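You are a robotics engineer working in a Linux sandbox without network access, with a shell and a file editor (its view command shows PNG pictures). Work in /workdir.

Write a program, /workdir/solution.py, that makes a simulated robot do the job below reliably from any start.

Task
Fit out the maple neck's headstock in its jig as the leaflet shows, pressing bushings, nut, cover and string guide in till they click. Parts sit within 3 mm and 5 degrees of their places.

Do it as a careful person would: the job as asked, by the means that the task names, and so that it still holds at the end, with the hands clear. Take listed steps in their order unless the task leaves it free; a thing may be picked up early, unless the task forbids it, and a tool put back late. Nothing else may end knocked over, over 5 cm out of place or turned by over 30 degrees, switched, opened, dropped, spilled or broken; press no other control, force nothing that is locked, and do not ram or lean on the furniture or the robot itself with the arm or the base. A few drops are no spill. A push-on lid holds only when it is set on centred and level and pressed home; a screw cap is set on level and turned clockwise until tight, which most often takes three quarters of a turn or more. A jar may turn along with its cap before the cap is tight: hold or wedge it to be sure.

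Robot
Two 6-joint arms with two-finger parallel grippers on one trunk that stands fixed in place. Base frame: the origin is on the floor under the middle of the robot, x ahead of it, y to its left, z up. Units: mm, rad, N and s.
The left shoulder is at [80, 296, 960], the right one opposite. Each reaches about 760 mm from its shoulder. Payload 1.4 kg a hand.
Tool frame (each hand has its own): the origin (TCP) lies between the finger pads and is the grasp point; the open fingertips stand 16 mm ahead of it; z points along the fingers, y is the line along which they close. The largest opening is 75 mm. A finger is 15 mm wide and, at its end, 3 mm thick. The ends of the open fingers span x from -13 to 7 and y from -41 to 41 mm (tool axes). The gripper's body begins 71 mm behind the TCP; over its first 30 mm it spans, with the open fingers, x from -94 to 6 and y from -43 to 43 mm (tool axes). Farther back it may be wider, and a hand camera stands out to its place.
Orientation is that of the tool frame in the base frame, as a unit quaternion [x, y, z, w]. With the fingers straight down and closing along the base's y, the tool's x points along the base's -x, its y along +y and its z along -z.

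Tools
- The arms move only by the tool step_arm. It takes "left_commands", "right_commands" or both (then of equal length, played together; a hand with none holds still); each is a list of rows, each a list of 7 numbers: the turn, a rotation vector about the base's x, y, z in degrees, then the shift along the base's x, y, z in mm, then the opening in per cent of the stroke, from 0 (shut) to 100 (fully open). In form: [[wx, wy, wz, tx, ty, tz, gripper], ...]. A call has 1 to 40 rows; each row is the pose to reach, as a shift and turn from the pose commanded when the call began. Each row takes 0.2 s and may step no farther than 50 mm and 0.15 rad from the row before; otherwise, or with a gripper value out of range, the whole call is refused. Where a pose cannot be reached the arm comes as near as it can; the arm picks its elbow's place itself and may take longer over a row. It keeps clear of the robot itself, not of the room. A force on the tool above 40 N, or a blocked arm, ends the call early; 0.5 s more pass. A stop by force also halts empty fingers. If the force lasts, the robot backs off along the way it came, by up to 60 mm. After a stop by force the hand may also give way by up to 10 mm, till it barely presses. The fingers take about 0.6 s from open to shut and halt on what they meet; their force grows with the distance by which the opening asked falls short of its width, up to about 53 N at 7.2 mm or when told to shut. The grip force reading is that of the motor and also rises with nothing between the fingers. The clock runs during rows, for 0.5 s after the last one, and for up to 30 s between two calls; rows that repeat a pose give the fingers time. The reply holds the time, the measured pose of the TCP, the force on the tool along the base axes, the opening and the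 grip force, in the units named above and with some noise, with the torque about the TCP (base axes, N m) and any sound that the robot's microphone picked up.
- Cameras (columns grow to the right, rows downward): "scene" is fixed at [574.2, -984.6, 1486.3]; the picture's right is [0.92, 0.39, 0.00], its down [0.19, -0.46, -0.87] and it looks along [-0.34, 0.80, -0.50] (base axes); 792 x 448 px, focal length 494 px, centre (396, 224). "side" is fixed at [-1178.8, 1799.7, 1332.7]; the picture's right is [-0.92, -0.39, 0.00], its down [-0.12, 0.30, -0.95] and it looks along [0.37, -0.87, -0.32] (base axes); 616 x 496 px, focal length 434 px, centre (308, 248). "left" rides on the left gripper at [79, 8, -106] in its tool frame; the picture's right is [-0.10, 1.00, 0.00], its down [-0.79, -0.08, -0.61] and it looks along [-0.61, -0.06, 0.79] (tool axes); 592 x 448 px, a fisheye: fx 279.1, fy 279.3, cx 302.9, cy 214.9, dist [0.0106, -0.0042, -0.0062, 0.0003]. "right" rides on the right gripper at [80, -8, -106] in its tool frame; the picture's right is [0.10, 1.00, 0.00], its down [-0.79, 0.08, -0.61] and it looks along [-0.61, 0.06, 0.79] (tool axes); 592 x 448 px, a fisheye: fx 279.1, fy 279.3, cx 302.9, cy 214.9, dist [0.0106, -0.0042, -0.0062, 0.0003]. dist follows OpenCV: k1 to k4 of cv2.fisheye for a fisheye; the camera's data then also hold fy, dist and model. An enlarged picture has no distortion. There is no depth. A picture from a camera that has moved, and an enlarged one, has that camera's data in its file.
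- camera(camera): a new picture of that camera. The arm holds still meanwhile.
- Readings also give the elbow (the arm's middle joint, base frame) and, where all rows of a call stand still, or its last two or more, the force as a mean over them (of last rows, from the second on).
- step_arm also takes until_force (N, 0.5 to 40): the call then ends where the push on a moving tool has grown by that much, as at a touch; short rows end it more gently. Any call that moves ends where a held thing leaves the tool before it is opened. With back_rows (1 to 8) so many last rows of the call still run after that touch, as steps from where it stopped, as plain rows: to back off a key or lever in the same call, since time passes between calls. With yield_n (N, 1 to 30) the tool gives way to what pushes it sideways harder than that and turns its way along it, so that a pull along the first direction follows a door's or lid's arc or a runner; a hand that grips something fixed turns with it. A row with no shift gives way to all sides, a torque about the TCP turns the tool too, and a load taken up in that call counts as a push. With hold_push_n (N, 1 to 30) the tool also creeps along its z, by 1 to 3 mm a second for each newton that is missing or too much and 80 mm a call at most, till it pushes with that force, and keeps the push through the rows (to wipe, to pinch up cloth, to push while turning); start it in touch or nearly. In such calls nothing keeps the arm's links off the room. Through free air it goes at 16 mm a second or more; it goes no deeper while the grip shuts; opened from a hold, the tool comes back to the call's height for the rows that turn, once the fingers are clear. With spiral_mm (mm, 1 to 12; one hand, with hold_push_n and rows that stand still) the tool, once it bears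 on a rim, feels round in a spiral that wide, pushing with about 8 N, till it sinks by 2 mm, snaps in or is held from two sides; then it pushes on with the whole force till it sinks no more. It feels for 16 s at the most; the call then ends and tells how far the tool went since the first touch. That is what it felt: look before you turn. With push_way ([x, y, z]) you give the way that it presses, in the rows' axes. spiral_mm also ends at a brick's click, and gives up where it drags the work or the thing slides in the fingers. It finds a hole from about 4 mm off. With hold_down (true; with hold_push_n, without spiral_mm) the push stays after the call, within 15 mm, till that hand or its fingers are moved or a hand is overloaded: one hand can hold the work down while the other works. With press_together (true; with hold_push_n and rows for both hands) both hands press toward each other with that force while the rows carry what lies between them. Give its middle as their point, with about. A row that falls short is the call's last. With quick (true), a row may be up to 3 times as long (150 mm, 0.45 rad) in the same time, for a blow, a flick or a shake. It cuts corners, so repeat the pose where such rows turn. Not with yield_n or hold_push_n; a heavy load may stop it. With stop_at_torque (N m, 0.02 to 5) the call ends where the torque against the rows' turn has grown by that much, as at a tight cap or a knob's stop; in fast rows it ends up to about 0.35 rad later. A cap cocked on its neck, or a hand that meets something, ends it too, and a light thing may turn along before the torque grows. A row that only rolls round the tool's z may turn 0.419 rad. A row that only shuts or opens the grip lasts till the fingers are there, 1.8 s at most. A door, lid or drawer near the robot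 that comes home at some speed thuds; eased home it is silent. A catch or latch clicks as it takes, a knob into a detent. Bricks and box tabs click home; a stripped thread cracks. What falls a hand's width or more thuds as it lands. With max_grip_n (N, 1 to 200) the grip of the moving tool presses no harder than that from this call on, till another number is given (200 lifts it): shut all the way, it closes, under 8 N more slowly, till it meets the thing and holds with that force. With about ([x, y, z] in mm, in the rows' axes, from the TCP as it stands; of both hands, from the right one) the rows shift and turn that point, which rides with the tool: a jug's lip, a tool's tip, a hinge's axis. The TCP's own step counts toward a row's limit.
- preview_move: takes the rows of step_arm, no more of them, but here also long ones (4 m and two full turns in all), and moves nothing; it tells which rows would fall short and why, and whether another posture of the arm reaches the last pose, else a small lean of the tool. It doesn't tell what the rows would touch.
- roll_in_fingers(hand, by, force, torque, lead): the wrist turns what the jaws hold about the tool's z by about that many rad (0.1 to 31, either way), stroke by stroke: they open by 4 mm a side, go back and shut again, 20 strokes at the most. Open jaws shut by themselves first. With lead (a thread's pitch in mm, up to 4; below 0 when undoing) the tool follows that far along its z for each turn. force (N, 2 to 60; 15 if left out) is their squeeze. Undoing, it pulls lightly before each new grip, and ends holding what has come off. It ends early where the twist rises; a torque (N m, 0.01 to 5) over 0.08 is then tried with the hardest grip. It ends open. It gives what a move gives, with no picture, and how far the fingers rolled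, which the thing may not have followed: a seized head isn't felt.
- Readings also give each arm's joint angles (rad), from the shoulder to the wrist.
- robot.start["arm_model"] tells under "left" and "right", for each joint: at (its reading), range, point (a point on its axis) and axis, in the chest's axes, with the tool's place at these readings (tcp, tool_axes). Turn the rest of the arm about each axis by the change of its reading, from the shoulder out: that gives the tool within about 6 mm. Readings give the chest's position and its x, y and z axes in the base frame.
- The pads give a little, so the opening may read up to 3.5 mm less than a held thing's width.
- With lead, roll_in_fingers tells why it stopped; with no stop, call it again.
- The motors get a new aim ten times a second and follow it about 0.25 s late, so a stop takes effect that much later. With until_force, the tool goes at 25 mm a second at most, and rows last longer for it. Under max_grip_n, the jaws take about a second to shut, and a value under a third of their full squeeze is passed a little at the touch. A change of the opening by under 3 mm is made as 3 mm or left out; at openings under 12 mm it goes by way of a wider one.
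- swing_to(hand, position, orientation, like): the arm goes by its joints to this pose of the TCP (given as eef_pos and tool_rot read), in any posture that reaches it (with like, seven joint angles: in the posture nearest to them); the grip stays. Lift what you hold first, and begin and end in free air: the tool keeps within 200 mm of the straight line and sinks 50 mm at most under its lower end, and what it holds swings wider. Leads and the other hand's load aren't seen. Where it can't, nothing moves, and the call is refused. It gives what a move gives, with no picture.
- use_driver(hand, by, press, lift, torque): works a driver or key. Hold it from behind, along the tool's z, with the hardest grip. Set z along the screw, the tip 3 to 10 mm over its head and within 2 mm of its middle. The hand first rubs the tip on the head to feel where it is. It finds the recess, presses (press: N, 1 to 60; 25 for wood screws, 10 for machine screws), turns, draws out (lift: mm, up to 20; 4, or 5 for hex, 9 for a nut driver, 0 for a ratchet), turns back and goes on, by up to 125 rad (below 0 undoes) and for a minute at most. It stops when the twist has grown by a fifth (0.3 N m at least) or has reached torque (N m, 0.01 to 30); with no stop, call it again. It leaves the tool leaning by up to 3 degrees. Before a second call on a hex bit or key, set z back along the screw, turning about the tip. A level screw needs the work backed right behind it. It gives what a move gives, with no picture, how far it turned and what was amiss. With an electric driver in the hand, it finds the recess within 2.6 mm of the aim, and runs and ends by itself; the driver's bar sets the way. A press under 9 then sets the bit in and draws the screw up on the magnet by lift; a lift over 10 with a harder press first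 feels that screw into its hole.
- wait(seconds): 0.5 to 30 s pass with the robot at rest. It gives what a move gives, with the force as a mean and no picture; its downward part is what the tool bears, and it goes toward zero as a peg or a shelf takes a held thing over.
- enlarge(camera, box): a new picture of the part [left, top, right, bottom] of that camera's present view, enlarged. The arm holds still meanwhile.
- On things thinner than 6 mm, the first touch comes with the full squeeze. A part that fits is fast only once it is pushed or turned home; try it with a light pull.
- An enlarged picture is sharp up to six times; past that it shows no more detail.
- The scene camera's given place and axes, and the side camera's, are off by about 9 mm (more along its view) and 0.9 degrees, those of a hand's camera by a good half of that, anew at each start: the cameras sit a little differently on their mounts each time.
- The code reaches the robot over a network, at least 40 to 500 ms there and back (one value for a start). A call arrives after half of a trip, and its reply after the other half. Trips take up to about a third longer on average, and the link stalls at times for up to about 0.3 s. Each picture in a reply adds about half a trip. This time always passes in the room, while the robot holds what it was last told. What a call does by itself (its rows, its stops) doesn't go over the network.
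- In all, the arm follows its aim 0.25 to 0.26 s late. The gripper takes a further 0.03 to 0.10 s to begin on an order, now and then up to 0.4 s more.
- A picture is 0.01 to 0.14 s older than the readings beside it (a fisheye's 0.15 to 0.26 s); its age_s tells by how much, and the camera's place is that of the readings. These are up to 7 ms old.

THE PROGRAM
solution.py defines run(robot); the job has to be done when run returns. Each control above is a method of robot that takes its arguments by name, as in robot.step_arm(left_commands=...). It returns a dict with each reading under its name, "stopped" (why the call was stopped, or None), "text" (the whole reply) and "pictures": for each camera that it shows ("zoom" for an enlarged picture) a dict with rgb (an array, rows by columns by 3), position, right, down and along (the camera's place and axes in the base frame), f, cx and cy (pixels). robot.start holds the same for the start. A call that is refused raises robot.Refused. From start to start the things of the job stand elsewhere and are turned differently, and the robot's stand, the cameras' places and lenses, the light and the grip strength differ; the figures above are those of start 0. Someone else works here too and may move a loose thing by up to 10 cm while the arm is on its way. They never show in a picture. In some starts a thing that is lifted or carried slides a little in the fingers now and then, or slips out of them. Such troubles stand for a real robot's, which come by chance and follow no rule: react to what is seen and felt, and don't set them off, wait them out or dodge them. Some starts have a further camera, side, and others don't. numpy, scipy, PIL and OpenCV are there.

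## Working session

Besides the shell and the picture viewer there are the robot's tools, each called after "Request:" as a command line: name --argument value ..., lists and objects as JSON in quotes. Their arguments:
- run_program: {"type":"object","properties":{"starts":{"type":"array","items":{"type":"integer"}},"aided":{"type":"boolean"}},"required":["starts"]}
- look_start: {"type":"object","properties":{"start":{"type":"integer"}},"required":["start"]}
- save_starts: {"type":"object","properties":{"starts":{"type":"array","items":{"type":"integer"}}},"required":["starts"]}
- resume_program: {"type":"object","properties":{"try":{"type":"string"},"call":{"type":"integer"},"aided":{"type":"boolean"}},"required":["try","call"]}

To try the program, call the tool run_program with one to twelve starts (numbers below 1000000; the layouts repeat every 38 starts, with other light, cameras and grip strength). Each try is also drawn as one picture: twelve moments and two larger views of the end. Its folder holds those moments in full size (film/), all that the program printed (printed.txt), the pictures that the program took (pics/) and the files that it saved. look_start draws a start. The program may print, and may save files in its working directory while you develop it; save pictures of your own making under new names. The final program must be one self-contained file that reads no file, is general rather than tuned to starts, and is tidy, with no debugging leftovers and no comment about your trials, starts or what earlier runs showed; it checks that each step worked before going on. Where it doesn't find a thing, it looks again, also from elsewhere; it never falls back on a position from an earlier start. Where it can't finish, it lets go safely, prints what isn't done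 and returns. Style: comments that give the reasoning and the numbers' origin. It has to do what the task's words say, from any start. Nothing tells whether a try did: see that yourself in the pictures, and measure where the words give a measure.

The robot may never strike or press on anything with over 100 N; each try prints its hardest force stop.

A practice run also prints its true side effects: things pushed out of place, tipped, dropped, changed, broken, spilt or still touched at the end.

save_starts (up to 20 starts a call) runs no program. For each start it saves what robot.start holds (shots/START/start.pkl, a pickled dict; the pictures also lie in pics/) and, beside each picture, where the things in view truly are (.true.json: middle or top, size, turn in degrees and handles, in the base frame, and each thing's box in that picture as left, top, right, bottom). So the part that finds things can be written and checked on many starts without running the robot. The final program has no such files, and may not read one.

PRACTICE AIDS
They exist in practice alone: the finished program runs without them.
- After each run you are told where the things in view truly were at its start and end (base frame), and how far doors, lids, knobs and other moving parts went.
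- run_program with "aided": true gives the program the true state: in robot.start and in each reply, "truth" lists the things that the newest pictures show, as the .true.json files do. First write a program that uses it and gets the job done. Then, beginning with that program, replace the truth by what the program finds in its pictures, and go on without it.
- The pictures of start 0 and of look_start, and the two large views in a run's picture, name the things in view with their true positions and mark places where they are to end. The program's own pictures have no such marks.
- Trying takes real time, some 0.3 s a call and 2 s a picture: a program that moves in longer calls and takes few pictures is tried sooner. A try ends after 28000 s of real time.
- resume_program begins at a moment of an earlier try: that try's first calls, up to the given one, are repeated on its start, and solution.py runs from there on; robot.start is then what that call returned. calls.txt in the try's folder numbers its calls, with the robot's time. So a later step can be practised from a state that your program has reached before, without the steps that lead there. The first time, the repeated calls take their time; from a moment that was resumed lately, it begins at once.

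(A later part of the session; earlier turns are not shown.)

```bash
cd /workdir && cat dev/src/g_hands.py
```

```text
# --------------------------------------------------------------------------- handling

class Hands(Eyes):
    """Picks parts up, puts them down and fits them."""

    def pick(self, arm, part, grasp):
        """Take a part. False if it lies otherwise than was thought, so that the grip must be chosen anew."""
        kind, thought = part.kind, part.T
        arm.opening = kind.opening
        self.go(arm, raised(part.T @ grasp, kind.top - kind.tips + 25))
        if not self.examine(arm, part, turned(part.T, part.T[:3, 3], [0] if kind.round else (0, -8, 8)), 10):
            raise Failure(f'the {kind.name} is no longer where it was')
        moved = gap(thought, part.T)
        if norm(moved[:3]) > 5 or norm(moved[3:]) > 0.1:
            return False
        goal, point = part.T @ grasp, carry(inv(grasp), (0, 0, kind.height))
        arm.move(raised(goal, kind.top - kind.tips + 3), 12)
        arm.land(goal, point, (1.4, (kind.height - kind.tips) / 4))
        miss = carry(inv(arm.tool()) @ goal, point) - point
        arm.grip(0)
        arm.held, part.T = shift(miss[0], 0, miss[2]) @ inv(grasp), None  # closing has centred it between the fingers
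        print('   grip', miss, arm.width)  # DEV
        self.check_hold(arm, kind)
        arm.move(raised(arm.tool(), 14), 4)
        return True

    @staticmethod
    def check_hold(arm, kind):
        if not -3.5 < arm.width - kind.width < 1.0:  # the pads give
            raise Failure(f'the {kind.name} is not in the fingers')

    def carry_to(self, arm, kind, goal):
        self.go(arm, goal @ inv(arm.held), max(18, (arm.tool()[:3, :3] @ arm.held[:3, 3]) @ DOWN))
        self.check_hold(arm, kind)

    def regard(self, arm, kind):
        """See how the part sits in the fingers. Gives the view, with that part masked."""
        view = self.bench.mask(arm.look(around(carry(arm.tool() @ arm.held, (0, 0, 0)), 48)))
        T, pinched = view.tool @ arm.held, shift(z=kind.height)
        roll = 0.001 if kind.round else 0.05

        def fit_from(start, spread):
            fit = Fit(kind.shape, [view], start, spread, 2.5, frame=start @ pinched)
            return Fit(kind.shape, [view], fit.T, spread, 1.0, frame=fit.T @ pinched)

        # One picture can't tell a shift along the fingers from one across them. The height of the
        # grip is known well, unless the part has slid down since.
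        fit = fit_from(T, (2, 2, 0.15, 0.06, 0.06, roll))
        print('   held', s6(inv(T @ pinched) @ fit.T @ pinched), '%.2f %d' % (fit.support, fit.count))  # DEV
        if fit.support < 0.7 or norm((fit.T @ pinched - T @ pinched)[:3, 3]) > 2.5:
            slid = [fit_from(raised(T, -drop), (0.6, 0.6, 3, 0.12, 0.12, 2 * roll)) for drop in (0, 3, 6, 9)]
            fit = max([fit] + slid, key=lambda other: other.support - 0.08 * (other is fit))
            print('   SLID', s6(inv(T @ pinched) @ fit.T @ pinched), '%.2f %d' % (fit.support, fit.count))  # DEV
        if fit.support > 0.5:
            arm.held = inv(view.tool) @ fit.T
        return view

    def let_go(self, arm, part):
        """Open the fingers round a part that stands, and back off upward."""
        kind = part.kind
        arm.ease()
        part.T = arm.tool() @ arm.held
        arm.grip(kind.opening)
        arm.held = None
        arm.move(raised(arm.tool(), kind.top - kind.tips + 25), 8)

    def set_down(self, arm, part, goal):
        kind = part.kind
        self.carry_to(arm, kind, raised(goal, 15))
        self.regard(arm, kind)
        arm.push(raised(goal, 3) @ inv(arm.held), (0, 0, 0), arm.held[:3, 3])
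        arm.push(goal @ inv(arm.held), 2 * DOWN, arm.held[:3, 3], 3)
        self.let_go(arm, part)
        part.T = shift(*part.T[:2, 3] - goal[:2, 3]) @ goal

    def aim(self, arm, kind, base, seat):
        """From one picture: the held part's place in the fingers, its seat, and where it must enter."""
        view = self.regard(arm, kind)
        view.cover(kind.shape, view.tool @ arm.held)
        fit = Fit(base.shape, [view], base.T, (1.5, 1.5, 0.6, 0.004, 0.004, 0.005), 3.0)
        print('   base', s6(inv(base.T) @ fit.T), '%.2f %d' % (fit.support, fit.count))  # DEV
        seen = fit.T if fit.support > 0.5 else base.T
        goal = seen @ seat
        if kind is not BUSHINGS:
            return goal, goal
        head = min(self.bench.all_of(HEADS), key=lambda head: norm((head.T - goal)[:3, 3]))
        view.uncover()
        self.bench.mask(view, head).cover(kind.shape, view.tool @ arm.held)
        post = seen @ inv(base.T) @ head.T
        fit = Fit(POST, [view], post, (0.7, 0.7, 0.1, 0.002, 0.002, 0.001), 1.5, seen[2, 3] + HEADSTOCK + 0.5)
        print('   post', s6(inv(post) @ fit.T)[:3], '%.2f %d' % (fit.support, fit.count))  # DEV
        tip = carry(fit.T if fit.support > 0.6 and fit.count > 30 else post, (0, 0, HEADS.top))
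        return goal, shift(*(tip - goal[:3, 3])[:2]) @ goal

    @staticmethod
    def height_over(arm, goal):
        return (inv(goal) @ arm.tool() @ arm.held)[2, 3]

    @staticmethod
    def enter(arm, kind, goal, foot):
        """Bring a peg into its hole as one does by feel: tipped, so that `foot`, a point of its edge, is lowest.

        That point dips into the hole from some mm off and is slid against the hole's wall, which
        lines the peg up. Then the peg is set upright and sinks. A bushing goes onto its post the
        same way, with the edge of its bore. The forces (N) are just enough to move the parts,
        which slide easily, past the joints' friction.
        """
        point, way = carry(arm.held, foot), goal[:3, :3] @ kind.ways(foot)[1]

        def tool(inside, depth, tip):
            return goal @ kind.tipped(foot, inside, depth, tip) @ inv(arm.held)

        def tell(name):  # DEV
            T = inv(goal) @ arm.tool() @ arm.held  # DEV
            print('   %-6s' % name, carry(T, foot) - foot - (0, 0, kind.over), s6(T)[3:])  # DEV

        arm.land(tool(kind.inside, -2, kind.tip), point, (kind.inside / 2, 1.5))
        tell('land')  # DEV
        gap_left = (carry(arm.tool(), point) - carry(tool(0, 1, 0), point))[2]
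        arm.push(raised(arm.tool(), -gap_left), 1.2 * DOWN, point, 3)
        tell('touch')  # DEV
        arm.push(tool(0, 2, kind.tip), 2 * DOWN + 1.6 * way, point)
        tell('slide')  # DEV
        arm.push(tool(0, 3, 0), 3 * DOWN + 1.1 * way, point, 5)
        tell('right')  # DEV
        arm.push(tool(0, 5, 0), 4 * DOWN, point, 3)
        tell('sink')  # DEV

    def thread(self, arm, goal):
        """Bring a bushing down its post and into the hole, pushing the post to the hole's middle if need be."""
        point, entry = arm.held[:3, 3], BUSHINGS.entry
        arm.push(raised(goal, entry - 2) @ inv(arm.held), 2.5 * DOWN, point, 5)
        for way in ring(0, 0, 0, 1, 5)[[0, 2, 4, 1, 3]]:
            print('   thread', s6(inv(goal) @ arm.tool() @ arm.held))  # DEV
            if self.height_over(arm, goal) < entry - 2.5:
                break
            arm.push(raised(goal, entry - 3) @ inv(arm.held), 3 * DOWN + 2 * way, point, 3)
        arm.push(goal @ inv(arm.held), 5 * DOWN, point, 3)
        print('   thread', s6(inv(goal) @ arm.tool() @ arm.held))  # DEV
        return self.height_over(arm, goal) < entry - 2

    def insert(self, arm, part, base, seat):
        """Put the held part into its seat, which is given in the base's frame, and let go of it."""
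        kind = part.kind
        costs = entry_costs(self.bench, arm, part, base.T @ seat, inv(arm.held)[None])[:, 0]
        feet = [kind.feet[k] for k in np.argsort(costs) if costs[k] <= costs.min() + 1]
        bias = 0.0
        for foot in itertools.islice(itertools.cycle(feet), 12):
            self.carry_to(arm, kind, raised(base.T @ seat, kind.over + 13))
            goal, start = self.aim(arm, kind, base, seat)
            arm.clicked = False
            self.enter(arm, kind, start @ shift(bias), foot)
            self.check_hold(arm, kind)
            aside, _, height = (inv(goal) @ arm.tool() @ arm.held)[:3, 3]
            if kind.over - height < kind.sunk:
                # It rests on the rim, which tells its height in the fingers. The arm gives by 1 mm under this push.
                arm.held = arm.held @ shift(z=0.7 * np.clip(kind.over - height - 1, -2, 2))
            elif kind is NUTS and abs(aside) > 1.3:  # its slot is open at both ends
                bias = np.clip(bias - aside / 2, -3, 3)
            elif kind is not BUSHINGS or self.thread(arm, goal):
                return self.let_go(arm, part)
            arm.move(raised(goal, kind.over + 6) @ inv(arm.held), 4)
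        raise Failure(f'the {kind.name} does not go in')

    def press(self, arm, part, base, seat):
        """With the fingertips, press a part that stands in its hole, harder and harder till it clicks."""
        kind, (end, back, front) = part.kind, FINGER[0][:3]
        top = raised(seat, kind.top + 2)  # it stands out by about 2 mm
        tools = raised(top, -kind.tips) @ kind.grasps
        # The wrist is the softest joint, so the fingers stand as upright as the reach allows.
        cost = awkwardness(self.bench, arm, part, tools, top[2, 3]) + kind.barred + (TILTS[:, None] / 25) ** 2
        cost += 0.3 * norm(gap(arm.tool(), tools)[..., 3:])
        tool = tools[np.unravel_index(cost.argmin(), cost.shape)]
        point = np.array([(back + front) / 2 - np.clip(tool[2, 0] / 0.15, -1, 1) * 4.5, 0, end])  # their lower end
        arm.opening = kind.opening
        self.go(arm, raised(tool, 26))
        view = self.lined_up(arm, base, (inv(base.T) @ seat)[:3, 3], 48)
        if kind is NUTS and self.read(view, part, [raised(seat, 2)], 8) and abs((part.T - seat)[0, 3]) > 2.2:
            raise Failure('the nut stands out at one side')
        goal = inv(view.error) @ shift(*top[:3, 3] - carry(tool, point)) @ tool
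        arm.grip(kind.opening if kind.press else 0)
        arm.land(raised(goal, 4), point, (1.0, 1.8))
        arm.grip(kind.press)
        arm.push(raised(arm.tool(), goal[2, 3] - arm.tool()[2, 3]), 2 * DOWN, point, 3)
        touch, way = arm.tool(), DOWN + 0.1 * unit((top[:3, 3] - arm.pivots[0]) * (1, 1, 0))  # slanting eases the joints
        # Push fits take up to 30 N. Far out, the joints trail so much from 20 N on that the robot
        # takes the arm for blocked. Its stop comes a moment late, so the push rises at full speed.
        for force in (9, 14, 19, 25, 30):
            off = carry(arm.tool(), point) - carry(goal, point)
            if arm.clicked or norm(off[:2]) > 7 or -off[2] > 6 + force / 4:  # farther, the tips have slid off
                break
            with contextlib.suppress(Stopped):
                arm.push(raised(arm.tool(), -1.5), force * way, point, 1)
            print('   press', force, carry(arm.tool(), point) - carry(goal, point), arm.clicked, 'tilt %.0f' % lean_of(tool @ spin(y=180)))  # DEV
        arm.push(touch, DOWN, point, 3)
        arm.move(raised(goal, 28), 8)
        arm.grip(kind.opening)

    def lined_up(self, arm, base, point, size):
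        """A view of a point of the base, its pose corrected by how the base itself shows in it."""
        view = self.bench.mask(arm.look(around(carry(base.T, point), size)))
        fit = Fit(base.shape, [view], base.T, (2, 2, 0.5, 0.003, 0.003, 0.005), 3.0)
        if fit.support < 0.6:
            fit = max(fit, locate(base.shape, view, base.T, carry(base.T, point), 12, 0), key=lambda other: other.support)
        print('   line', s6(inv(base.T) @ fit.T), '%.2f %d' % (fit.support, fit.count))  # DEV
        view.error = base.T @ inv(fit.T) if fit.support > 0.5 else np.eye(4)
        view.T, view.tool = view.error @ view.T, view.error @ view.tool
        return view

    def views_of(self, base, point):
        """Two views from different sides, which together tell heights."""
        views = []
        for yaw in (-35, 35):
            self.go(self.right, vantage(self.right, carry(base.T, point), 80, 10, yaw))
            views.append(self.lined_up(self.right, base, point, 80))
        return views

    def is_seated(self, views, part, seat):
        """Whether the views show the part within 2 mm and 4 degrees of its seat. If so, it gets that pose."""
        kind = part.kind
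        for view in views:
            view.uncover()
            self.bench.mask(view, part)
        spread = (0.7, 0.7, 0.3 * len(views), 0.015, 0.015, 0.001 if kind.round else 0.03)
        fit = Fit(kind.shape, views, seat, spread, 1.5, seat[2, 3] + kind.entry + 0.7)
        off = six_of(inv(seat) @ fit.T)
        print('   seated', kind.name, s6(inv(seat) @ fit.T), '%.2f %d' % (fit.support, fit.count))  # DEV
        if fit.support > 0.55 and norm(off[:3]) < 2 and norm(off[3:]) < 0.07:
            part.T = seat @ shift(*off[:2])
            return True
        return False

    def make_fast(self, arm, part, base, seat):
        """Press a part that stands in its seat home, if it is of that kind, and check that it is there."""
        kind, point = part.kind, (inv(base.T) @ seat)[:3, 3]
        for _ in range(4):
            if kind.press is not None and not arm.clicked:
                self.press(arm, part, base, seat)
        part.T = seat
        seen = self.is_seated([self.lined_up(arm, base, point, 48)], part, seat)
        if not (arm.clicked if kind.press is not None else seen or self.is_seated(self.views_of(base, point), part, seat)):
            raise Failure(f'the {kind.name} is not home')

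    def install(self, kind, base, seat):
        """Fit one part of the kind, whatever befalls it on the way."""
        bench, goal, mishap = self.bench, base.T @ seat, f'no {kind.name} is to be found'
        for _ in range(12):
            loose = [part for part in bench.all_of(kind) if part.seat is None and part.T is not None]
            if not loose:
                break
            there = [part for part in loose if norm((part.T - goal)[:3, 3]) < 25]  # one in the way comes first
            costs = seat_costs(bench, self.right, there[0] if there else Thing(kind.shape, kind=kind), goal)
            moves = {part: next_move(bench, self.arms, part, goal, costs) for part in there or loose}
            part = min(moves, key=lambda part: moves[part][0])
            cost, arm, grasp, end, last = moves[part]
            print('move', kind.name, s6(part.T), 'cost %.2f' % cost, arm.side, s6(end), last, 'tilt %.0f' % lean_of(grasp @ spin(y=180)))  # DEV
            if np.isinf(cost):
                raise Failure(f'the {kind.name} lies where the hands cannot take it')
            try:
                if not self.pick(arm, part, grasp):
                    continue
                if not last:
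                    self.set_down(arm, part, end)
                    continue
                self.insert(arm, part, base, inv(base.T) @ end)
                self.make_fast(arm, part, base, end)
                part.seat = inv(base.T) @ end
                return
            except Failure as failure:
                mishap = str(failure)
                print('MISHAP', mishap)  # DEV
                self.recover(arm, part, goal)
        raise Failure(mishap)

    def recover(self, arm, part, seat):
        """After a mishap: put down what the hand still holds, raise it, and look for the part."""
        kind, place = part.kind, arm.tool()[:3, 3]
        if arm.held is not None and arm.width > 1:
            arm.move(raised(arm.tool(), 25), 5)
            spot = min(self.bench.free_spots(), key=lambda spot: abs(norm(spot - arm.pivots[0]) - 400))
            self.set_down(arm, part, shift(*spot) @ spin(z=yaw_of(arm.tool() @ arm.held)))
            return
        arm.held, part.T = None, None
        arm.move(raised(arm.tool(), 30), 8)
        arm.grip(kind.opening)
        if norm((place - seat[:3, 3])[:2]) < 60:  # it may well stand in its seat, lower than a loose one
            self.go(arm, vantage(arm, seat[:3, 3], 70))
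            self.examine(arm, part, [raised(seat, 0 if kind.press is None else 2)], 6)
        self.hunt(kind, place)
```

```bash
cd /workdir && cat dev/src/e_world.py
```

```text
# --------------------------------------------------------------------------- things and their grips

TILTS, YAWS = np.arange(-50, 51, 5), np.arange(0, 360, 15)  # the grips that are considered, in degrees
ANY_WAY, EITHER_WAY, ONE_WAY = range(24), (0, 12), (0,)  # as indices into YAWS
DOWN = np.array([0.0, 0.0, -1.0])


def around(point, radius):
    """The corners of an octahedron, to tell a camera which space to take in."""
    return np.asarray(point) + radius * np.vstack([np.eye(3), -np.eye(3)])


def turned(T, point, angles):
    """T turned about the vertical through `point`, by each of the angles (degrees)."""
    return [shift(*point) @ spin(z=angle) @ shift(*-np.asarray(point)) @ T for angle in angles]


def pinch(height, tips, tilt, yaw, lean=0.0):
    """The tool's pose that pinches the z axis at `height`, with the fingers' lowest edge at `tips`."""
    sine, cosine = np.sin(np.radians(tilt)), np.cos(np.radians(tilt))
    end, back, front = FINGER[0][:3]
    x = (back + front) / 2 + 4 * sine  # a tilted pad holds a flat thing near its lower corner
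    z = end - (height - tips - max((front - x) * sine, (back - x) * sine)) / cosine
    return hand_at((0, 0, height), tilt, yaw, lean) @ shift(-x, 0, -z)


@functools.lru_cache(16)
def hand_points(opening):
    """Points on the hand in the tool's frame: fingers, palm, wrist motor and camera."""
    sections = np.array(FINGER)
    points = [*itertools.product((-94, -45, 8), (-48, 0, 48), [-60]), *itertools.product([-130], (-45, 45), [-180]),
              *around((86, 0, -115), 20)]
    for z in (14.3, 7, -2, -12.4, -28, -46.7, -72):
        x0, x1, y0, y1 = (np.interp(-z, -sections[:, 0], column) for column in sections.T[1:])
        points += [(x, side * (opening / 2 + y), z) for x in np.linspace(x0, x1, 4) for y in (y0 - 4, y1) for side in (-1, 1)]
    return np.array(points)


@dataclasses.dataclass(eq=False)
class Kind:
    """A kind of loose part. Heights are in the part's own frame."""

    name: str
    shape: Shape
    tone: tuple  # its colour and
    size: int  # its breadth, for spotting it from afar
    width: float  # It is pinched where it is this wide,
    height: float  # at this height,
    tips: float  # with the fingers reaching down to here,
    grips: tuple  # and closing at one of these yaws.
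    entry: float  # how far it goes into its hole
    over: float  # how far above its seat it first meets something: the hole's rim or the post's tip
    feet: list  # It enters with one of these points of its lower edge first,
    inside: float  # aimed this far inside the hole,
    tip: float  # tipped by so many degrees,
    sunk: float  # and has entered once it is this far down.
    press: float = None  # the opening of the fingers whose tips can press it home; None if it sits loose
    round: bool = False

    def __post_init__(self):
        self.opening, self.top = self.width + 10, self.shape.points[:, 2].max()
        self.radius = norm(self.shape.points - (0, 0, self.height / 2)).max()
        self.grasps = np.array([[pinch(self.height, self.tips, tilt, yaw) for yaw in YAWS] for tilt in TILTS])
        self.barred = np.where(np.isin(range(len(YAWS)), self.grips), 0, np.inf)
        self.turns = ANY_WAY if self.round else ONE_WAY

    def ways(self, foot):
        """The level directions in which `foot` lies from the middle, and in which it slides to the hole's wall."""
        low = unit(np.array(foot) if self.round else np.sign(foot))
        return low, -low if self.over > self.entry else low  # a bore's wall lies outside its post

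    def tipped(self, foot, inside, depth, tip):
        """The part's pose over its seat with `foot` so far inside the rim and below it, tipped by `tip` degrees."""
        low, way = self.ways(foot)
        place = foot - inside * way + (depth - self.over) * DOWN
        return shift(*place) @ spin(*tip * np.cross(low, DOWN)) @ shift(*-np.array(foot))


HEADS = Kind('machine head', HEAD, GOLD, 31, width=5.8, height=28, tips=20, grips=ANY_WAY, entry=5, over=5,
             feet=oblong(0, 0, 0, 21.6, 17.6), inside=3.5, tip=8, sunk=3.0)
BUSHINGS = Kind('bushing', BUSHING, GOLD, 31, width=14.2, height=8.5, tips=4.8, grips=ANY_WAY, entry=6.1, over=19.1,
                feet=ring(0, 0, 0, 3.2, 6), inside=1.8, tip=12, sunk=4.0, press=8.5, round=True)
NUTS = Kind('nut', NUT, WHITE, 21, width=6, height=8.5, tips=6, grips=EITHER_WAY, entry=4.8, over=4.8,
            feet=[(0, 3, 0)], inside=2, tip=5, sunk=2.0, press=0)
COVERS = Kind('truss rod cover', COVER, BLACK, 45, width=30, height=9.2, tips=6.8, grips=EITHER_WAY, entry=7.2, over=7.2,
              feet=oblong(0, 0, 0, 8, 16), inside=3, tip=12, sunk=3.2, press=0)
GUIDES = Kind('string guide', GUIDE, STEEL, 21, width=12, height=15.5, tips=11, grips=ANY_WAY, entry=7.3, over=7.3,
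              feet=ring(0, 0, 0, 2, 6), inside=1.6, tip=15, sunk=3.2, press=0, round=True)


class Thing:
    """A shape at pose T. A part also has a kind, and has no pose while it is lost or in a hand."""

    def __init__(self, shape, T=None, kind=None):
        self.shape, self.T, self.kind = shape, T, kind
        self.seat = None  # once it is fitted: its pose in the frame of the jig or the neck


class Landmark(Thing):
    """A thing that lies level on the bench and whose pose is part of the calibration."""

    def __init__(self, calibration, shape, T):
        self.calibration, self.shape, self.name = calibration, shape, len(calibration.value)
        self.anchor = shift(T[0, 3], T[1, 3], BENCH) @ spin(z=yaw_of(T))
        calibration.add(self.name, np.zeros(6), (100, 100, 0.4, 0.0005, 0.001, 0.3))

    @property
    def T(self):
        return self.anchor @ nudge(self.calibration.value[self.name])

    def sighted(self, view, fit):
        """Feed a fit to the calibration. Gives how far off it stays, in standard deviations."""
        seen = inv(view.T) @ fit.T
        # What the arm's model leaves out: about 0.3 mm and 1.5 mrad at the fingertips.
        tips = inv(fit.T) @ view.tool
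        spread = np.array([six_of(tips @ nudge(row) @ inv(tips)) for row in np.diag([0.3] * 3 + [0.0015] * 3)])
        covariance = np.linalg.inv(fit.info + np.diag([1e-4] * 3 + [1] * 3)) + spread.T @ spread
        return self.calibration.observe([view.arm.side, self.name],
                                        functools.partial(self.miss, view.arm, view.state, seen), covariance)

    def miss(self, arm, state, seen):
        return six_of(inv(arm.camera(state) @ seen) @ self.T)


class Bench:
    """What is known to be where."""

    def __init__(self):
        self.neck = self.jig = self.rack = None
        self.parts = [Thing(kind.shape, kind=kind) for kind in [HEADS] * 6 + [BUSHINGS] * 6 + [NUTS, COVERS, GUIDES]]

    def all_of(self, kind):
        return [part for part in self.parts if part.kind is kind]

    def things(self, skip=None):
        return [thing for thing in [self.neck, self.jig, self.rack, *self.parts]
                if thing is not None and thing is not skip and thing.T is not None]

    @staticmethod
    def beside(points, T, body):
        """How far the points lie outside the footprint of a body at pose T (below 0: inside)."""
        ways = ring(0, 0, 0, 1, 16) @ spin(z=yaw_of(T))[:3, :3].T
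        return (points @ ways.T - (carry(T, body) @ ways.T).max(0)).max(-1)

    def ground(self, place):
        """The height of the broad surface at a place: bench, rack, jig or neck."""
        return max([BENCH] + [carry(thing.T, body)[:, 2].max() for thing in self.things() if thing.shape.bulk
                              and thing not in self.parts for body in thing.shape.bulk
                              if np.ptp(body[:, 0]) > 10 and self.beside(place, thing.T, body) < 0])

    def clearance(self, points, skip=None):
        """How clear the points are of everything: 1 stands for 6 mm beside a thing or 3 mm above it."""
        clear = (points[..., 2] - BENCH) / 3
        middle = points.reshape(-1, 3).mean(0)
        for thing in self.things(skip):
            for body in thing.shape.bulk:
                if self.beside(middle, thing.T, body) < 300:
                    above = (points[..., 2] - carry(thing.T, body)[:, 2].max()) / 3
                    low = above < 1
                    clear[low] = np.minimum(clear[low], np.maximum(above[low], self.beside(points[low], thing.T, body) / 6))
        return clear

    def mask(self, view, skip=None):
        """Rule out what the hand and the known parts (but one) hide in a view."""
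        hide_fingers(view)
        for part in self.parts:
            if part is not skip and part.T is not None and norm(part.T[:3, 3] - view.T[:3, 3]) < 700:
                view.cover(part.shape, part.T, 1.0, self.ground(part.T[:3, 3]))
        return view

    def free_spots(self):
        """Places on the bare bench, between its front edge and the jig, where a part can be set down."""
        spots = carry(self.jig.T, list(itertools.product(range(-215, -80, 25), range(-130, 400, 25), [0])))
        room = np.min([self.beside(spots, thing.T, body) for thing in self.things() for body in thing.shape.bulk], 0)
        return spots[room > min(50, room.max() - 5)]


def locate(shape, view, T, point, reach, swing, heights=(0,)):
    """Find a flat landmark near pose T: within `reach` mm at `point`, and `swing` degrees."""
    guesses = []
    for height in heights:
        poses = turned(raised(T, height), point, np.linspace(-swing, swing, 2 * int(swing / 1.5) + 1))
        guesses.append(search(shape, view, poses, reach, 1.5 if reach > 30 else 1.0))
    fits = [Fit(shape, [view], guess, (10, 10, 10, 0.06, 0.06, 0.06), 3.5 if len(heights) > 1 else 2.0, frame=shift(*point))
            for guess, _ in sorted(guesses, key=lambda guess: -guess[1])[:2]]
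    return max(fits, key=lambda fit: fit.support)


def recognise(kind, view, poses, reach, floor):
    """The fit of a part that stands within `reach` mm of one of the poses, as high up as they do."""
    guess, _ = search(kind.shape, view, poses, reach, 0.6, floor)
    level, eye = carry(guess, kind.shape.points)[:, 2].min(), view.T[:3, 3]
    roll = 0.001 if kind.round else 0.1
    fit = Fit(kind.shape, [view], guess, (3, 3, 1, 0.1, 0.1, roll), 2.0, floor)
    # One picture tells the direction of a part well and its distance badly, so it is slid along
    # the line of sight till it rests on its ground. A slight lean is taken for noise.
    T = fit.T
    leaning = lean_of(T) > 5
    if not leaning:
        middle = shift(z=kind.height / 2)
        T = shift(*(T @ middle)[:3, 3]) @ spin(z=yaw_of(T)) @ inv(middle)
    ray = T[:3, 3] - eye
    T = shift(*ray * (level - carry(T, kind.shape.points)[:, 2].min()) / ray[2]) @ T
    lean = 0.05 if leaning else 0.003
    return Fit(kind.shape, [view], T, (2, 2, 0.1, lean, lean, roll), 1.0, floor, frame=shift(*T[:3, 3]))


def vantage(arm, point, back, tilt=5, yaw=0):
    """A pose in reach, as near as can be to the one asked, that shows the point clear of the fingers."""
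    grid = np.array(list(itertools.product(range(0, 55, 5), range(-90, 91, 10), (0, 50, 100))))
    aside = shift(0.325 * (106 + back) - 79, 0, -back)  # the point lies 18 degrees off the fingers' direction
    inward = unit((arm.pivots[0] - point) * (1, 1, 0))
    poses = np.array([hand_at(point + short * inward, *angles) @ aside for *angles, short in grid])
    cost = np.where(arm.room(poses) > 0.15, np.abs(grid - (tilt, yaw, 0)) @ (1, 0.3, 1), np.inf)
    if np.isinf(cost.min()):
        raise Failure(f'the {arm.side} arm cannot look at {np.round(point)}')
    return poses[cost.argmin()]


# --------------------------------------------------------------------------- choosing grips

CRUISE = BENCH + 72  # the tallest things in the way are the posts in the jig, 56 mm high


def awkwardness(bench, arm, part, tools, height):
    """How near each tool pose is to the arm's stops and to things other than the part; inf if it won't do."""
    room = np.minimum(arm.room(tools), arm.room(raised(tools, max(0, CRUISE - height) + 10)))
    clear = np.zeros(room.shape)
    if room.max() > 0.04:
        reached = tools[room > 0.04]
        points = hand_points(part.kind.opening) @ np.swapaxes(reached[:, :3, :3], 1, 2) + reached[:, None, :3, 3]
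        clear[room > 0.04] = bench.clearance(points, part).min(1)
    return np.where(clear > 0.15, 3 * np.maximum(0, 1 - room / 0.25) ** 2 + 3 * np.maximum(0, 1 - clear) ** 2, np.inf)


def grip_costs(bench, arm, part, T):
    """For each of the kind's grips, how bad it is with the part at T."""
    tools = T @ part.kind.grasps
    tilt = np.degrees(np.arcsin(-tools[..., 2, 0]))  # a level camera judges distance badly
    lean = np.degrees(np.arcsin(tools[..., 2, 1]))
    facing = np.cross(tools[..., :3, 1], (0, 0, 1))[..., :2] @ unit(T[:2, 3] - arm.pivots[0, :2])  # 1: straight out
    cost = awkwardness(bench, arm, part, tools, T[2, 3]) + ((tilt - 5) / 40) ** 2 + (lean / 25) ** 2 + 0.15 * (1 - facing)
    return np.where(tools[..., 2, 2] < -0.5, cost, np.inf)


def entry_costs(bench, arm, part, seat, grasps):
    """For each of the kind's feet and each grasp, how awkward the tipped entry is."""
    kind = part.kind
    return np.array([awkwardness(bench, arm, part, seat @ kind.tipped(foot, kind.inside, 0, kind.tip) @ grasps, seat[2, 3])
                     for foot in kind.feet])


def seat_costs(bench, arm, part, seat):
    """For each of the kind's grips, how bad it is for bringing the part into its seat."""
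    kind = part.kind
    upright = grip_costs(bench, arm, part, raised(seat, 3 + max(0, kind.entry - kind.tips)))
    return upright + 0.5 * entry_costs(bench, arm, part, seat, kind.grasps).min(0) + kind.barred


def match(take, put, turns):
    """The cheapest grip that serves at both ends of a move: its cost, the part's turn, its index."""
    total = take + np.array([np.roll(put, -turn, 1) for turn in turns])
    turn, *index = np.unravel_index(total.argmin(), total.shape)
    return total.min(), turns[turn], tuple(index)


def next_move(bench, arms, part, seat, end):
    """The next move that takes a part toward its seat: cost, arm, grasp, goal, and whether that is the seat.

    Only the first arm reaches the seats, at the costs `end`. A part that it can't bring there in one go is first
    set down on the bench, by either arm, where and how it suits.
    """
    kind, first = part.kind, arms[0]
    take = {arm: grip_costs(bench, arm, part, part.T) + kind.barred for arm in arms}
    cost, turn, index = match(take[first], end, kind.turns)
    moves = [(cost, first, kind.grasps[index], seat @ spin(z=YAWS[turn]), True)]
    detour = 1.2  # the cost of handling it twice
    if cost > detour + end.min() and kind is not GUIDES:  # the guide doesn't stand on its pin
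        spots = bench.free_spots()
        for arm in (arm for arm in arms if take[arm].min() < np.inf):
            reach = np.max([np.abs(norm(spots[:, :2] - a.pivots[0, :2]) - 380) for a in (first, arm)], 0)
            for spot in spots[np.argsort(reach + 0.1 * norm(spots - part.T[:3, 3]))[:6:3]]:
                there = {a: grip_costs(bench, a, part, shift(*spot)) for a in {first, arm}}
                for turn in ANY_WAY:
                    onward = match(np.roll(there[first], -turn, 1) + kind.barred, end, kind.turns)[0]
                    cost, _, index = match(take[arm], there[arm], [turn])
                    moves.append((cost + onward + detour, arm, kind.grasps[index], shift(*spot) @ spin(z=YAWS[turn]), False))
    return min(moves, key=lambda move: move[0])
```

```bash
cd /workdir && cat dev/src/f_job.py dev/src/i_run.py
```

```text
# --------------------------------------------------------------------------- finding things

class Eyes:
    """Calibrates the arms and keeps the picture of the bench up to date."""

    # Views (tilt, yaw, distance) that differ enough to tell an arm's errors apart.
    ROUND = ((25, -40, 90), (0, 50, 80), (30, 0, 70), (15, 80, 80), (10, -80, 80))

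    def __init__(self, robot):
        self.calibration, self.bench = Calibration(), Bench()
        self.arms = self.right, self.left = [Arm(robot, side, self.calibration) for side in ('right', 'left')]
        self.busy = []  # the arms that are out over the bench

    @staticmethod
    def rest_pose(arm):
        return hand_at((300, np.sign(arm.pivots[0, 1]) * 400, 950))

    def park(self, keep=None):
        for arm in self.busy:
            if arm is not keep:
                arm.travel(self.rest_pose(arm), CRUISE + 18)
        self.busy = [keep] if keep else []

    def go(self, arm, goal, hang=18.0):
        """Take the hand to a pose, over everything on the bench; `hang` mm hang below its TCP."""
        self.park(arm)
        arm.travel(goal, CRUISE + hang)

    def find(self, arm, shape, guess, point, reach, swing):
        """Make a landmark of the shape, whose `point` is within about `reach` mm of where `guess` puts it."""
        for aside in ((0, 0), (0, 90), (-60, -90), (80, 0), (60, 180), (60, -180)):
            T = shift(*aside) @ guess
            self.go(arm, vantage(arm, carry(T, point), 200, 10))
            view = self.bench.mask(hide_fingers(arm.look(), 8))
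            T, _ = search(shape, view, turned(T, carry(T, point), np.arange(-swing, swing + 1, 1.5)), reach, 2.0)
            place = carry(T, point)
            try:
                self.go(arm, vantage(arm, place, 150))
            except Failure:
                continue
            view = self.bench.mask(hide_fingers(arm.look(around(place, 120)), 8))
            fit = locate(shape, view, T, place, 40, 6, range(-24, 25, 8))
            print('find', s6(fit.T), fit.support, fit.count)  # DEV
            if fit.support > 0.68 and fit.count > 100:
                landmark = Landmark(self.calibration, shape, fit.T)
                landmark.sighted(view, fit)
                return landmark
        raise Failure('a thing that the job needs is not to be found')

    def sight(self, arm, landmark, point, tilt, yaw, back, shape=None, doubt=15):
        """Improve the calibration by one more view of a landmark, which may seem `doubt` mm off."""
        place = carry(landmark.T, point)
        self.go(arm, vantage(arm, place, back, tilt, yaw))
        view = self.bench.mask(hide_fingers(arm.look(around(place, 65 + doubt)), 8))
        fit = locate(shape or landmark.shape, view, landmark.T, place, doubt, 3 if doubt < 30 else 6,
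                     (0,) if doubt < 30 else range(-24, 25, 8))
        good = fit.support > 0.68 and fit.count > 60
        off = carry(fit.T, point) - place  # DEV
        chi = landmark.sighted(view, fit) if good else -1
        print('sight', arm.side, point, tilt, yaw, off, '%.2f %d chi %.1f' % (fit.support, fit.count, chi))  # DEV
        return good and chi < 10

    def study_neck(self, arm, places):
        """Sight the neck from all round, at these places along it. False if it has gone from its place."""
        missed = 0
        for view, y in zip(itertools.cycle(self.ROUND), places):
            seen = self.sight(arm, self.bench.neck, (0, y, HEADSTOCK if y < NUT_END else FRETBOARD), *view)
            missed = 0 if seen else missed + 1
            if missed == 2:
                return False
        return True

    def find_neck(self, guess, swing):
        for _ in range(3):
            self.bench.neck = self.find(self.right, NECK, guess, (0, 20, HEADSTOCK), 220, swing)
            if self.study_neck(self.right, (20, 20, 80, 100, 20, 260)):
                return
            guess, swing = self.bench.neck.T, 30
        raise Failure('the neck is not made out')

    def calibrate(self):
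        bench, right, left = self.bench, self.right, self.left
        for arm in self.arms:
            arm.swing(arm.angles(self.rest_pose(arm)))
        # The headstock lies in front of the right arm, the jig some 200 mm behind it.
        self.find_neck(shift(350, -250, BENCH), 12)
        bench.jig = self.find(right, JIG, shift(*carry(bench.neck.T, (200, 0, 0))), (0, 0, PLATE), 180, 6)
        for view in ((35, -35, 80), (30, 40, 80), (30, 0, 50), (10, 0, 70)):
            self.sight(right, bench.jig, (0, 0, PLATE), *view)
        self.sight_fingers(right, (-130, 0, 0))
        for _ in range(3):
            if (any(self.sight(left, bench.neck, (0, y, FRETBOARD), 5, 0, 150, doubt=45) for y in (500, 460))
                    and self.study_neck(left, (500, 480, 430, 400, 480, 260))):
                break
            self.find_neck(bench.neck.T, 30)
        else:
            raise Failure("the left camera does not make out the neck")
        self.sight_fingers(left, (-160, 400, 0))
        for view in ((15, 0, 90), (30, -30, 80)):
            self.sight(left, bench.jig, (0, 538, 42), *view, shape=CRADLE)
        bench.rack = Landmark(self.calibration, RACK, bench.jig.T @ RACK_BY_JIG)
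        if not any([self.sight(left, bench.rack, (0, y, RACK_TOP), 5, 0, 110, doubt=6) for y in (210, -55)]):
            bench.rack = self.find(left, RACK, bench.rack.T, (0, 80, RACK_TOP), 120, 6)

    def sight_fingers(self, arm, place):
        """Sight the fingertips against the bench, near a place given in the jig's frame."""
        for step in range(5):
            self.go(arm, hand_at(raised(self.bench.jig.T @ shift(*place), 130)[:3, 3] + (-25 * step, 30 * step, 0), 5))
            fit = arm.sight_fingers()
            print('fingers', s6(fit.T), fit.support)  # DEV
            if fit.support > 0.6:
                return
        raise Failure(f'the {arm.side} camera does not make out its fingers')

    def examine(self, arm, part, poses, reach):
        """Look for the part within `reach` mm of the poses. If it is there, it gets its new pose."""
        kind, place = part.kind, poses[0][:3, 3]
        view = self.bench.mask(arm.look(around(place + (0, 0, kind.height / 2), kind.radius + reach)), part)
        return self.read(view, part, poses, reach)

    def read(self, view, part, poses, reach):
        fit = recognise(part.kind, view, poses, reach, self.bench.ground(poses[0][:3, 3]) + 0.7)
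        print('   see', part.kind.name, s6(fit.T), '%.2f %d' % (fit.support, fit.count))  # DEV
        if fit.support > 0.6 and fit.count > 40:
            part.T = fit.T
            return True
        return False

    def lost(self, kind):
        return [part for part in self.bench.all_of(kind) if part.T is None]

    def scan(self, arm, centre, kind, reach=220):
        """From high up, zoom in on each spot near `centre` that has the kind's colour."""
        bench = self.bench
        self.go(arm, vantage(arm, centre, 220))
        view = bench.mask(arm.look())
        places = spots(view, centre + (0, 0, 12), reach, kind.tone, kind.size)
        print('scan', arm.side, centre, len(places))  # DEV
        for place in places[:12]:
            if not self.lost(kind):
                return
            if all(norm(part.T[:3, 3] - place) > 22 for part in bench.parts if part.T is not None):
                T = shift(*place[:2], bench.ground(place))
                self.examine(arm, self.lost(kind)[0], turned(T, place, [0] if kind.round else range(0, 360, 10)), 20)

    def hunt(self, kind, near):
        """Search the bench for the lost parts of a kind, beginning near a place."""
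        grid = carry(self.bench.jig.T, list(itertools.product((-110, -210, 20), (-60, 140, 320, 500), [0])))
        for centre in [near, *sorted(grid, key=lambda centre: norm(centre - near))]:
            if not self.lost(kind):
                return
            arm = min(self.arms, key=lambda arm: norm(centre - arm.pivots[0]))
            self.scan(arm, np.r_[centre[:2], BENCH], kind)

    def survey(self):
        """Find all the parts: those of the rack at their places there, the machine heads on the bench."""
        bench, left = self.bench, self.left
        places = [(NUTS, -78, RACK_TOP), (GUIDES, -42, 4), (COVERS, 0, 8)] + [(BUSHINGS, y, RACK_TOP) for _, y in PINS]
        for first in range(0, len(places), 3):
            self.go(left, vantage(left, carry(bench.rack.T, (0, places[first + 1][1], RACK_TOP)), 90))
            for kind, y, z in places[first:first + 3]:
                T = bench.rack.T @ shift(0, y, z)
                self.examine(left, self.lost(kind)[0], turned(T, T[:3, 3], [0] if kind.round else range(-15, 16, 5)), 18)
        self.hunt(HEADS, carry(bench.jig.T, (-100, 40, 0)))
        for kind, y, _ in places[:4]:
            self.hunt(kind, carry(bench.rack.T, (0, y, 0)))

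# --------------------------------------------------------------------------- the job

# The seats, in the jig's frame and in the neck's. The buttons point outward. The far row comes first.
HEAD_SEATS = [shift(x, y, POCKET) @ spin(z=0 if x > 0 else 180) for x, y in HOLES[::-1]]
NECK_SEATS = {BUSHINGS: [shift(x, y, HEADSTOCK - BUSHINGS.entry) for x, y in HOLES[::-1]],
              NUTS: [shift(*NUT_SLOT, FRETBOARD - NUTS.entry)],
              COVERS: [shift(*COVER_SLOT, HEADSTOCK - COVERS.entry)],
              GUIDES: [shift(*GUIDE_HOLE, HEADSTOCK - GUIDES.entry)]}


class Job(Hands):
    """The leaflet's steps."""

    def fill(self, kind, base, seats, middle):
        """Fit a part in each seat, and check them all together."""
        parts = self.bench.all_of(kind)
        for _ in range(4):
            for seat in seats:
                if not any(part.seat is not None and norm((part.seat - seat)[:3, 3]) < 1 for part in parts):
                    self.install(kind, base, seat)
            views = self.views_of(base, middle)
            astray = [part for part in parts if not self.is_seated(views, part, base.T @ part.seat)]
            if not astray or kind.press is not None:
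                return
            for part in astray:
                part.T = part.seat = None
            self.hunt(kind, carry(base.T, middle))
        raise Failure(f'not every {kind.name} stays in its place')

    def fit_heads(self):
        self.fill(HEADS, self.bench.jig, HEAD_SEATS, (0, 0, PLATE))

    def check_neck(self, T):
        """Measure the neck, which was left at about T, and see that a post stands in each of its holes."""
        bench, arm, middle = self.bench, self.right, (0, 20, HEADSTOCK)
        bench.neck = Thing(NECK, T)
        self.go(arm, vantage(arm, carry(T, middle), 70, 10))
        view = bench.mask(arm.look(around(carry(T, middle), 70)))
        fit = Fit(NECK, [view], T, (3, 3, 1, 0.005, 0.01, 0.01), 3.0)
        print('neck', s6(inv(T) @ fit.T), '%.2f %d' % (fit.support, fit.count))  # DEV
        if fit.support < 0.6 or abs(fit.T[2, 3] - T[2, 3]) > 2.5:
            raise Failure('the neck does not lie in the jig')
        neck = bench.neck.T = fit.T
        view.uncover()
        hide_fingers(view)
        for head in bench.all_of(HEADS):
            post = neck @ shift(z=-NECK_SEAT) @ head.seat
            fit = Fit(POST, [view], post, (1.5, 1.5, 0.3, 0.002, 0.002, 0.002), 2.0, neck[2, 3] + HEADSTOCK + 0.5)
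            print('post', s6(inv(post) @ fit.T), '%.2f %d' % (fit.support, fit.count))  # DEV
            if fit.support < 0.5:
                raise Failure('a post does not stand in its hole')
            head.T = fit.T

    def lower_neck(self):
        for attempt in range(4):
            if attempt:
                self.find_neck(self.bench.neck.T, 30)
                self.fit_heads()
            carrier = NeckCarry(self)
            try:
                T = carrier.run()
            except Failure as failure:
                print('MISHAP', failure)  # DEV
                carrier.retreat()
            else:
                return self.check_neck(T)
        raise Failure('the neck does not go onto the jig')

    def fit_on_neck(self, kind):
        seats = NECK_SEATS[kind]
        self.fill(kind, self.bench.neck, seats, np.mean(seats, 0)[:3, 3])

    def finish(self):
        """Lay down whatever is still in a hand, and take the hands away."""
        for arm in self.busy:
            with contextlib.suppress(Failure):
                if arm.held is not None:
                    place = arm.tool()[:3, 3]
                    hang = place[2] - (arm.tool() @ arm.held)[2, 3]
                    arm.load = 0
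                    arm.move(raised(arm.tool(), min(0, self.bench.ground(place) + max(hang, 18) - place[2])), 4)
                    arm.grip(min(arm.width + 16, 75))
        for arm in self.busy:
            try:
                arm.travel(self.rest_pose(arm), CRUISE + 30)
            except Failure:
                arm.swing(arm.angles(self.rest_pose(arm)))

    def steps(self):
        return [('finding the things', lambda: (self.calibrate(), self.survey())),
                ('the machine heads', self.fit_heads),
                ('the neck', self.lower_neck),
                ('the bushings', lambda: self.fit_on_neck(BUSHINGS)),
                ('the nut', lambda: self.fit_on_neck(NUTS)),
                ('the truss rod cover', lambda: self.fit_on_neck(COVERS)),
                ('the string guide', lambda: self.fit_on_neck(GUIDES))]


def run(robot):
    job = Job(robot)
    steps = job.steps()
    try:
        while steps:
            steps[0][1]()
            checkpoint(job, str(8 - len(steps)))  # DEV
            steps.pop(0)
    except Failure as failure:
        print(f'Stopped: {failure}. Not done:', ', '.join(name for name, _ in steps))
    job.finish()
    if not steps:
        print('The headstock is fitted out.')
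```

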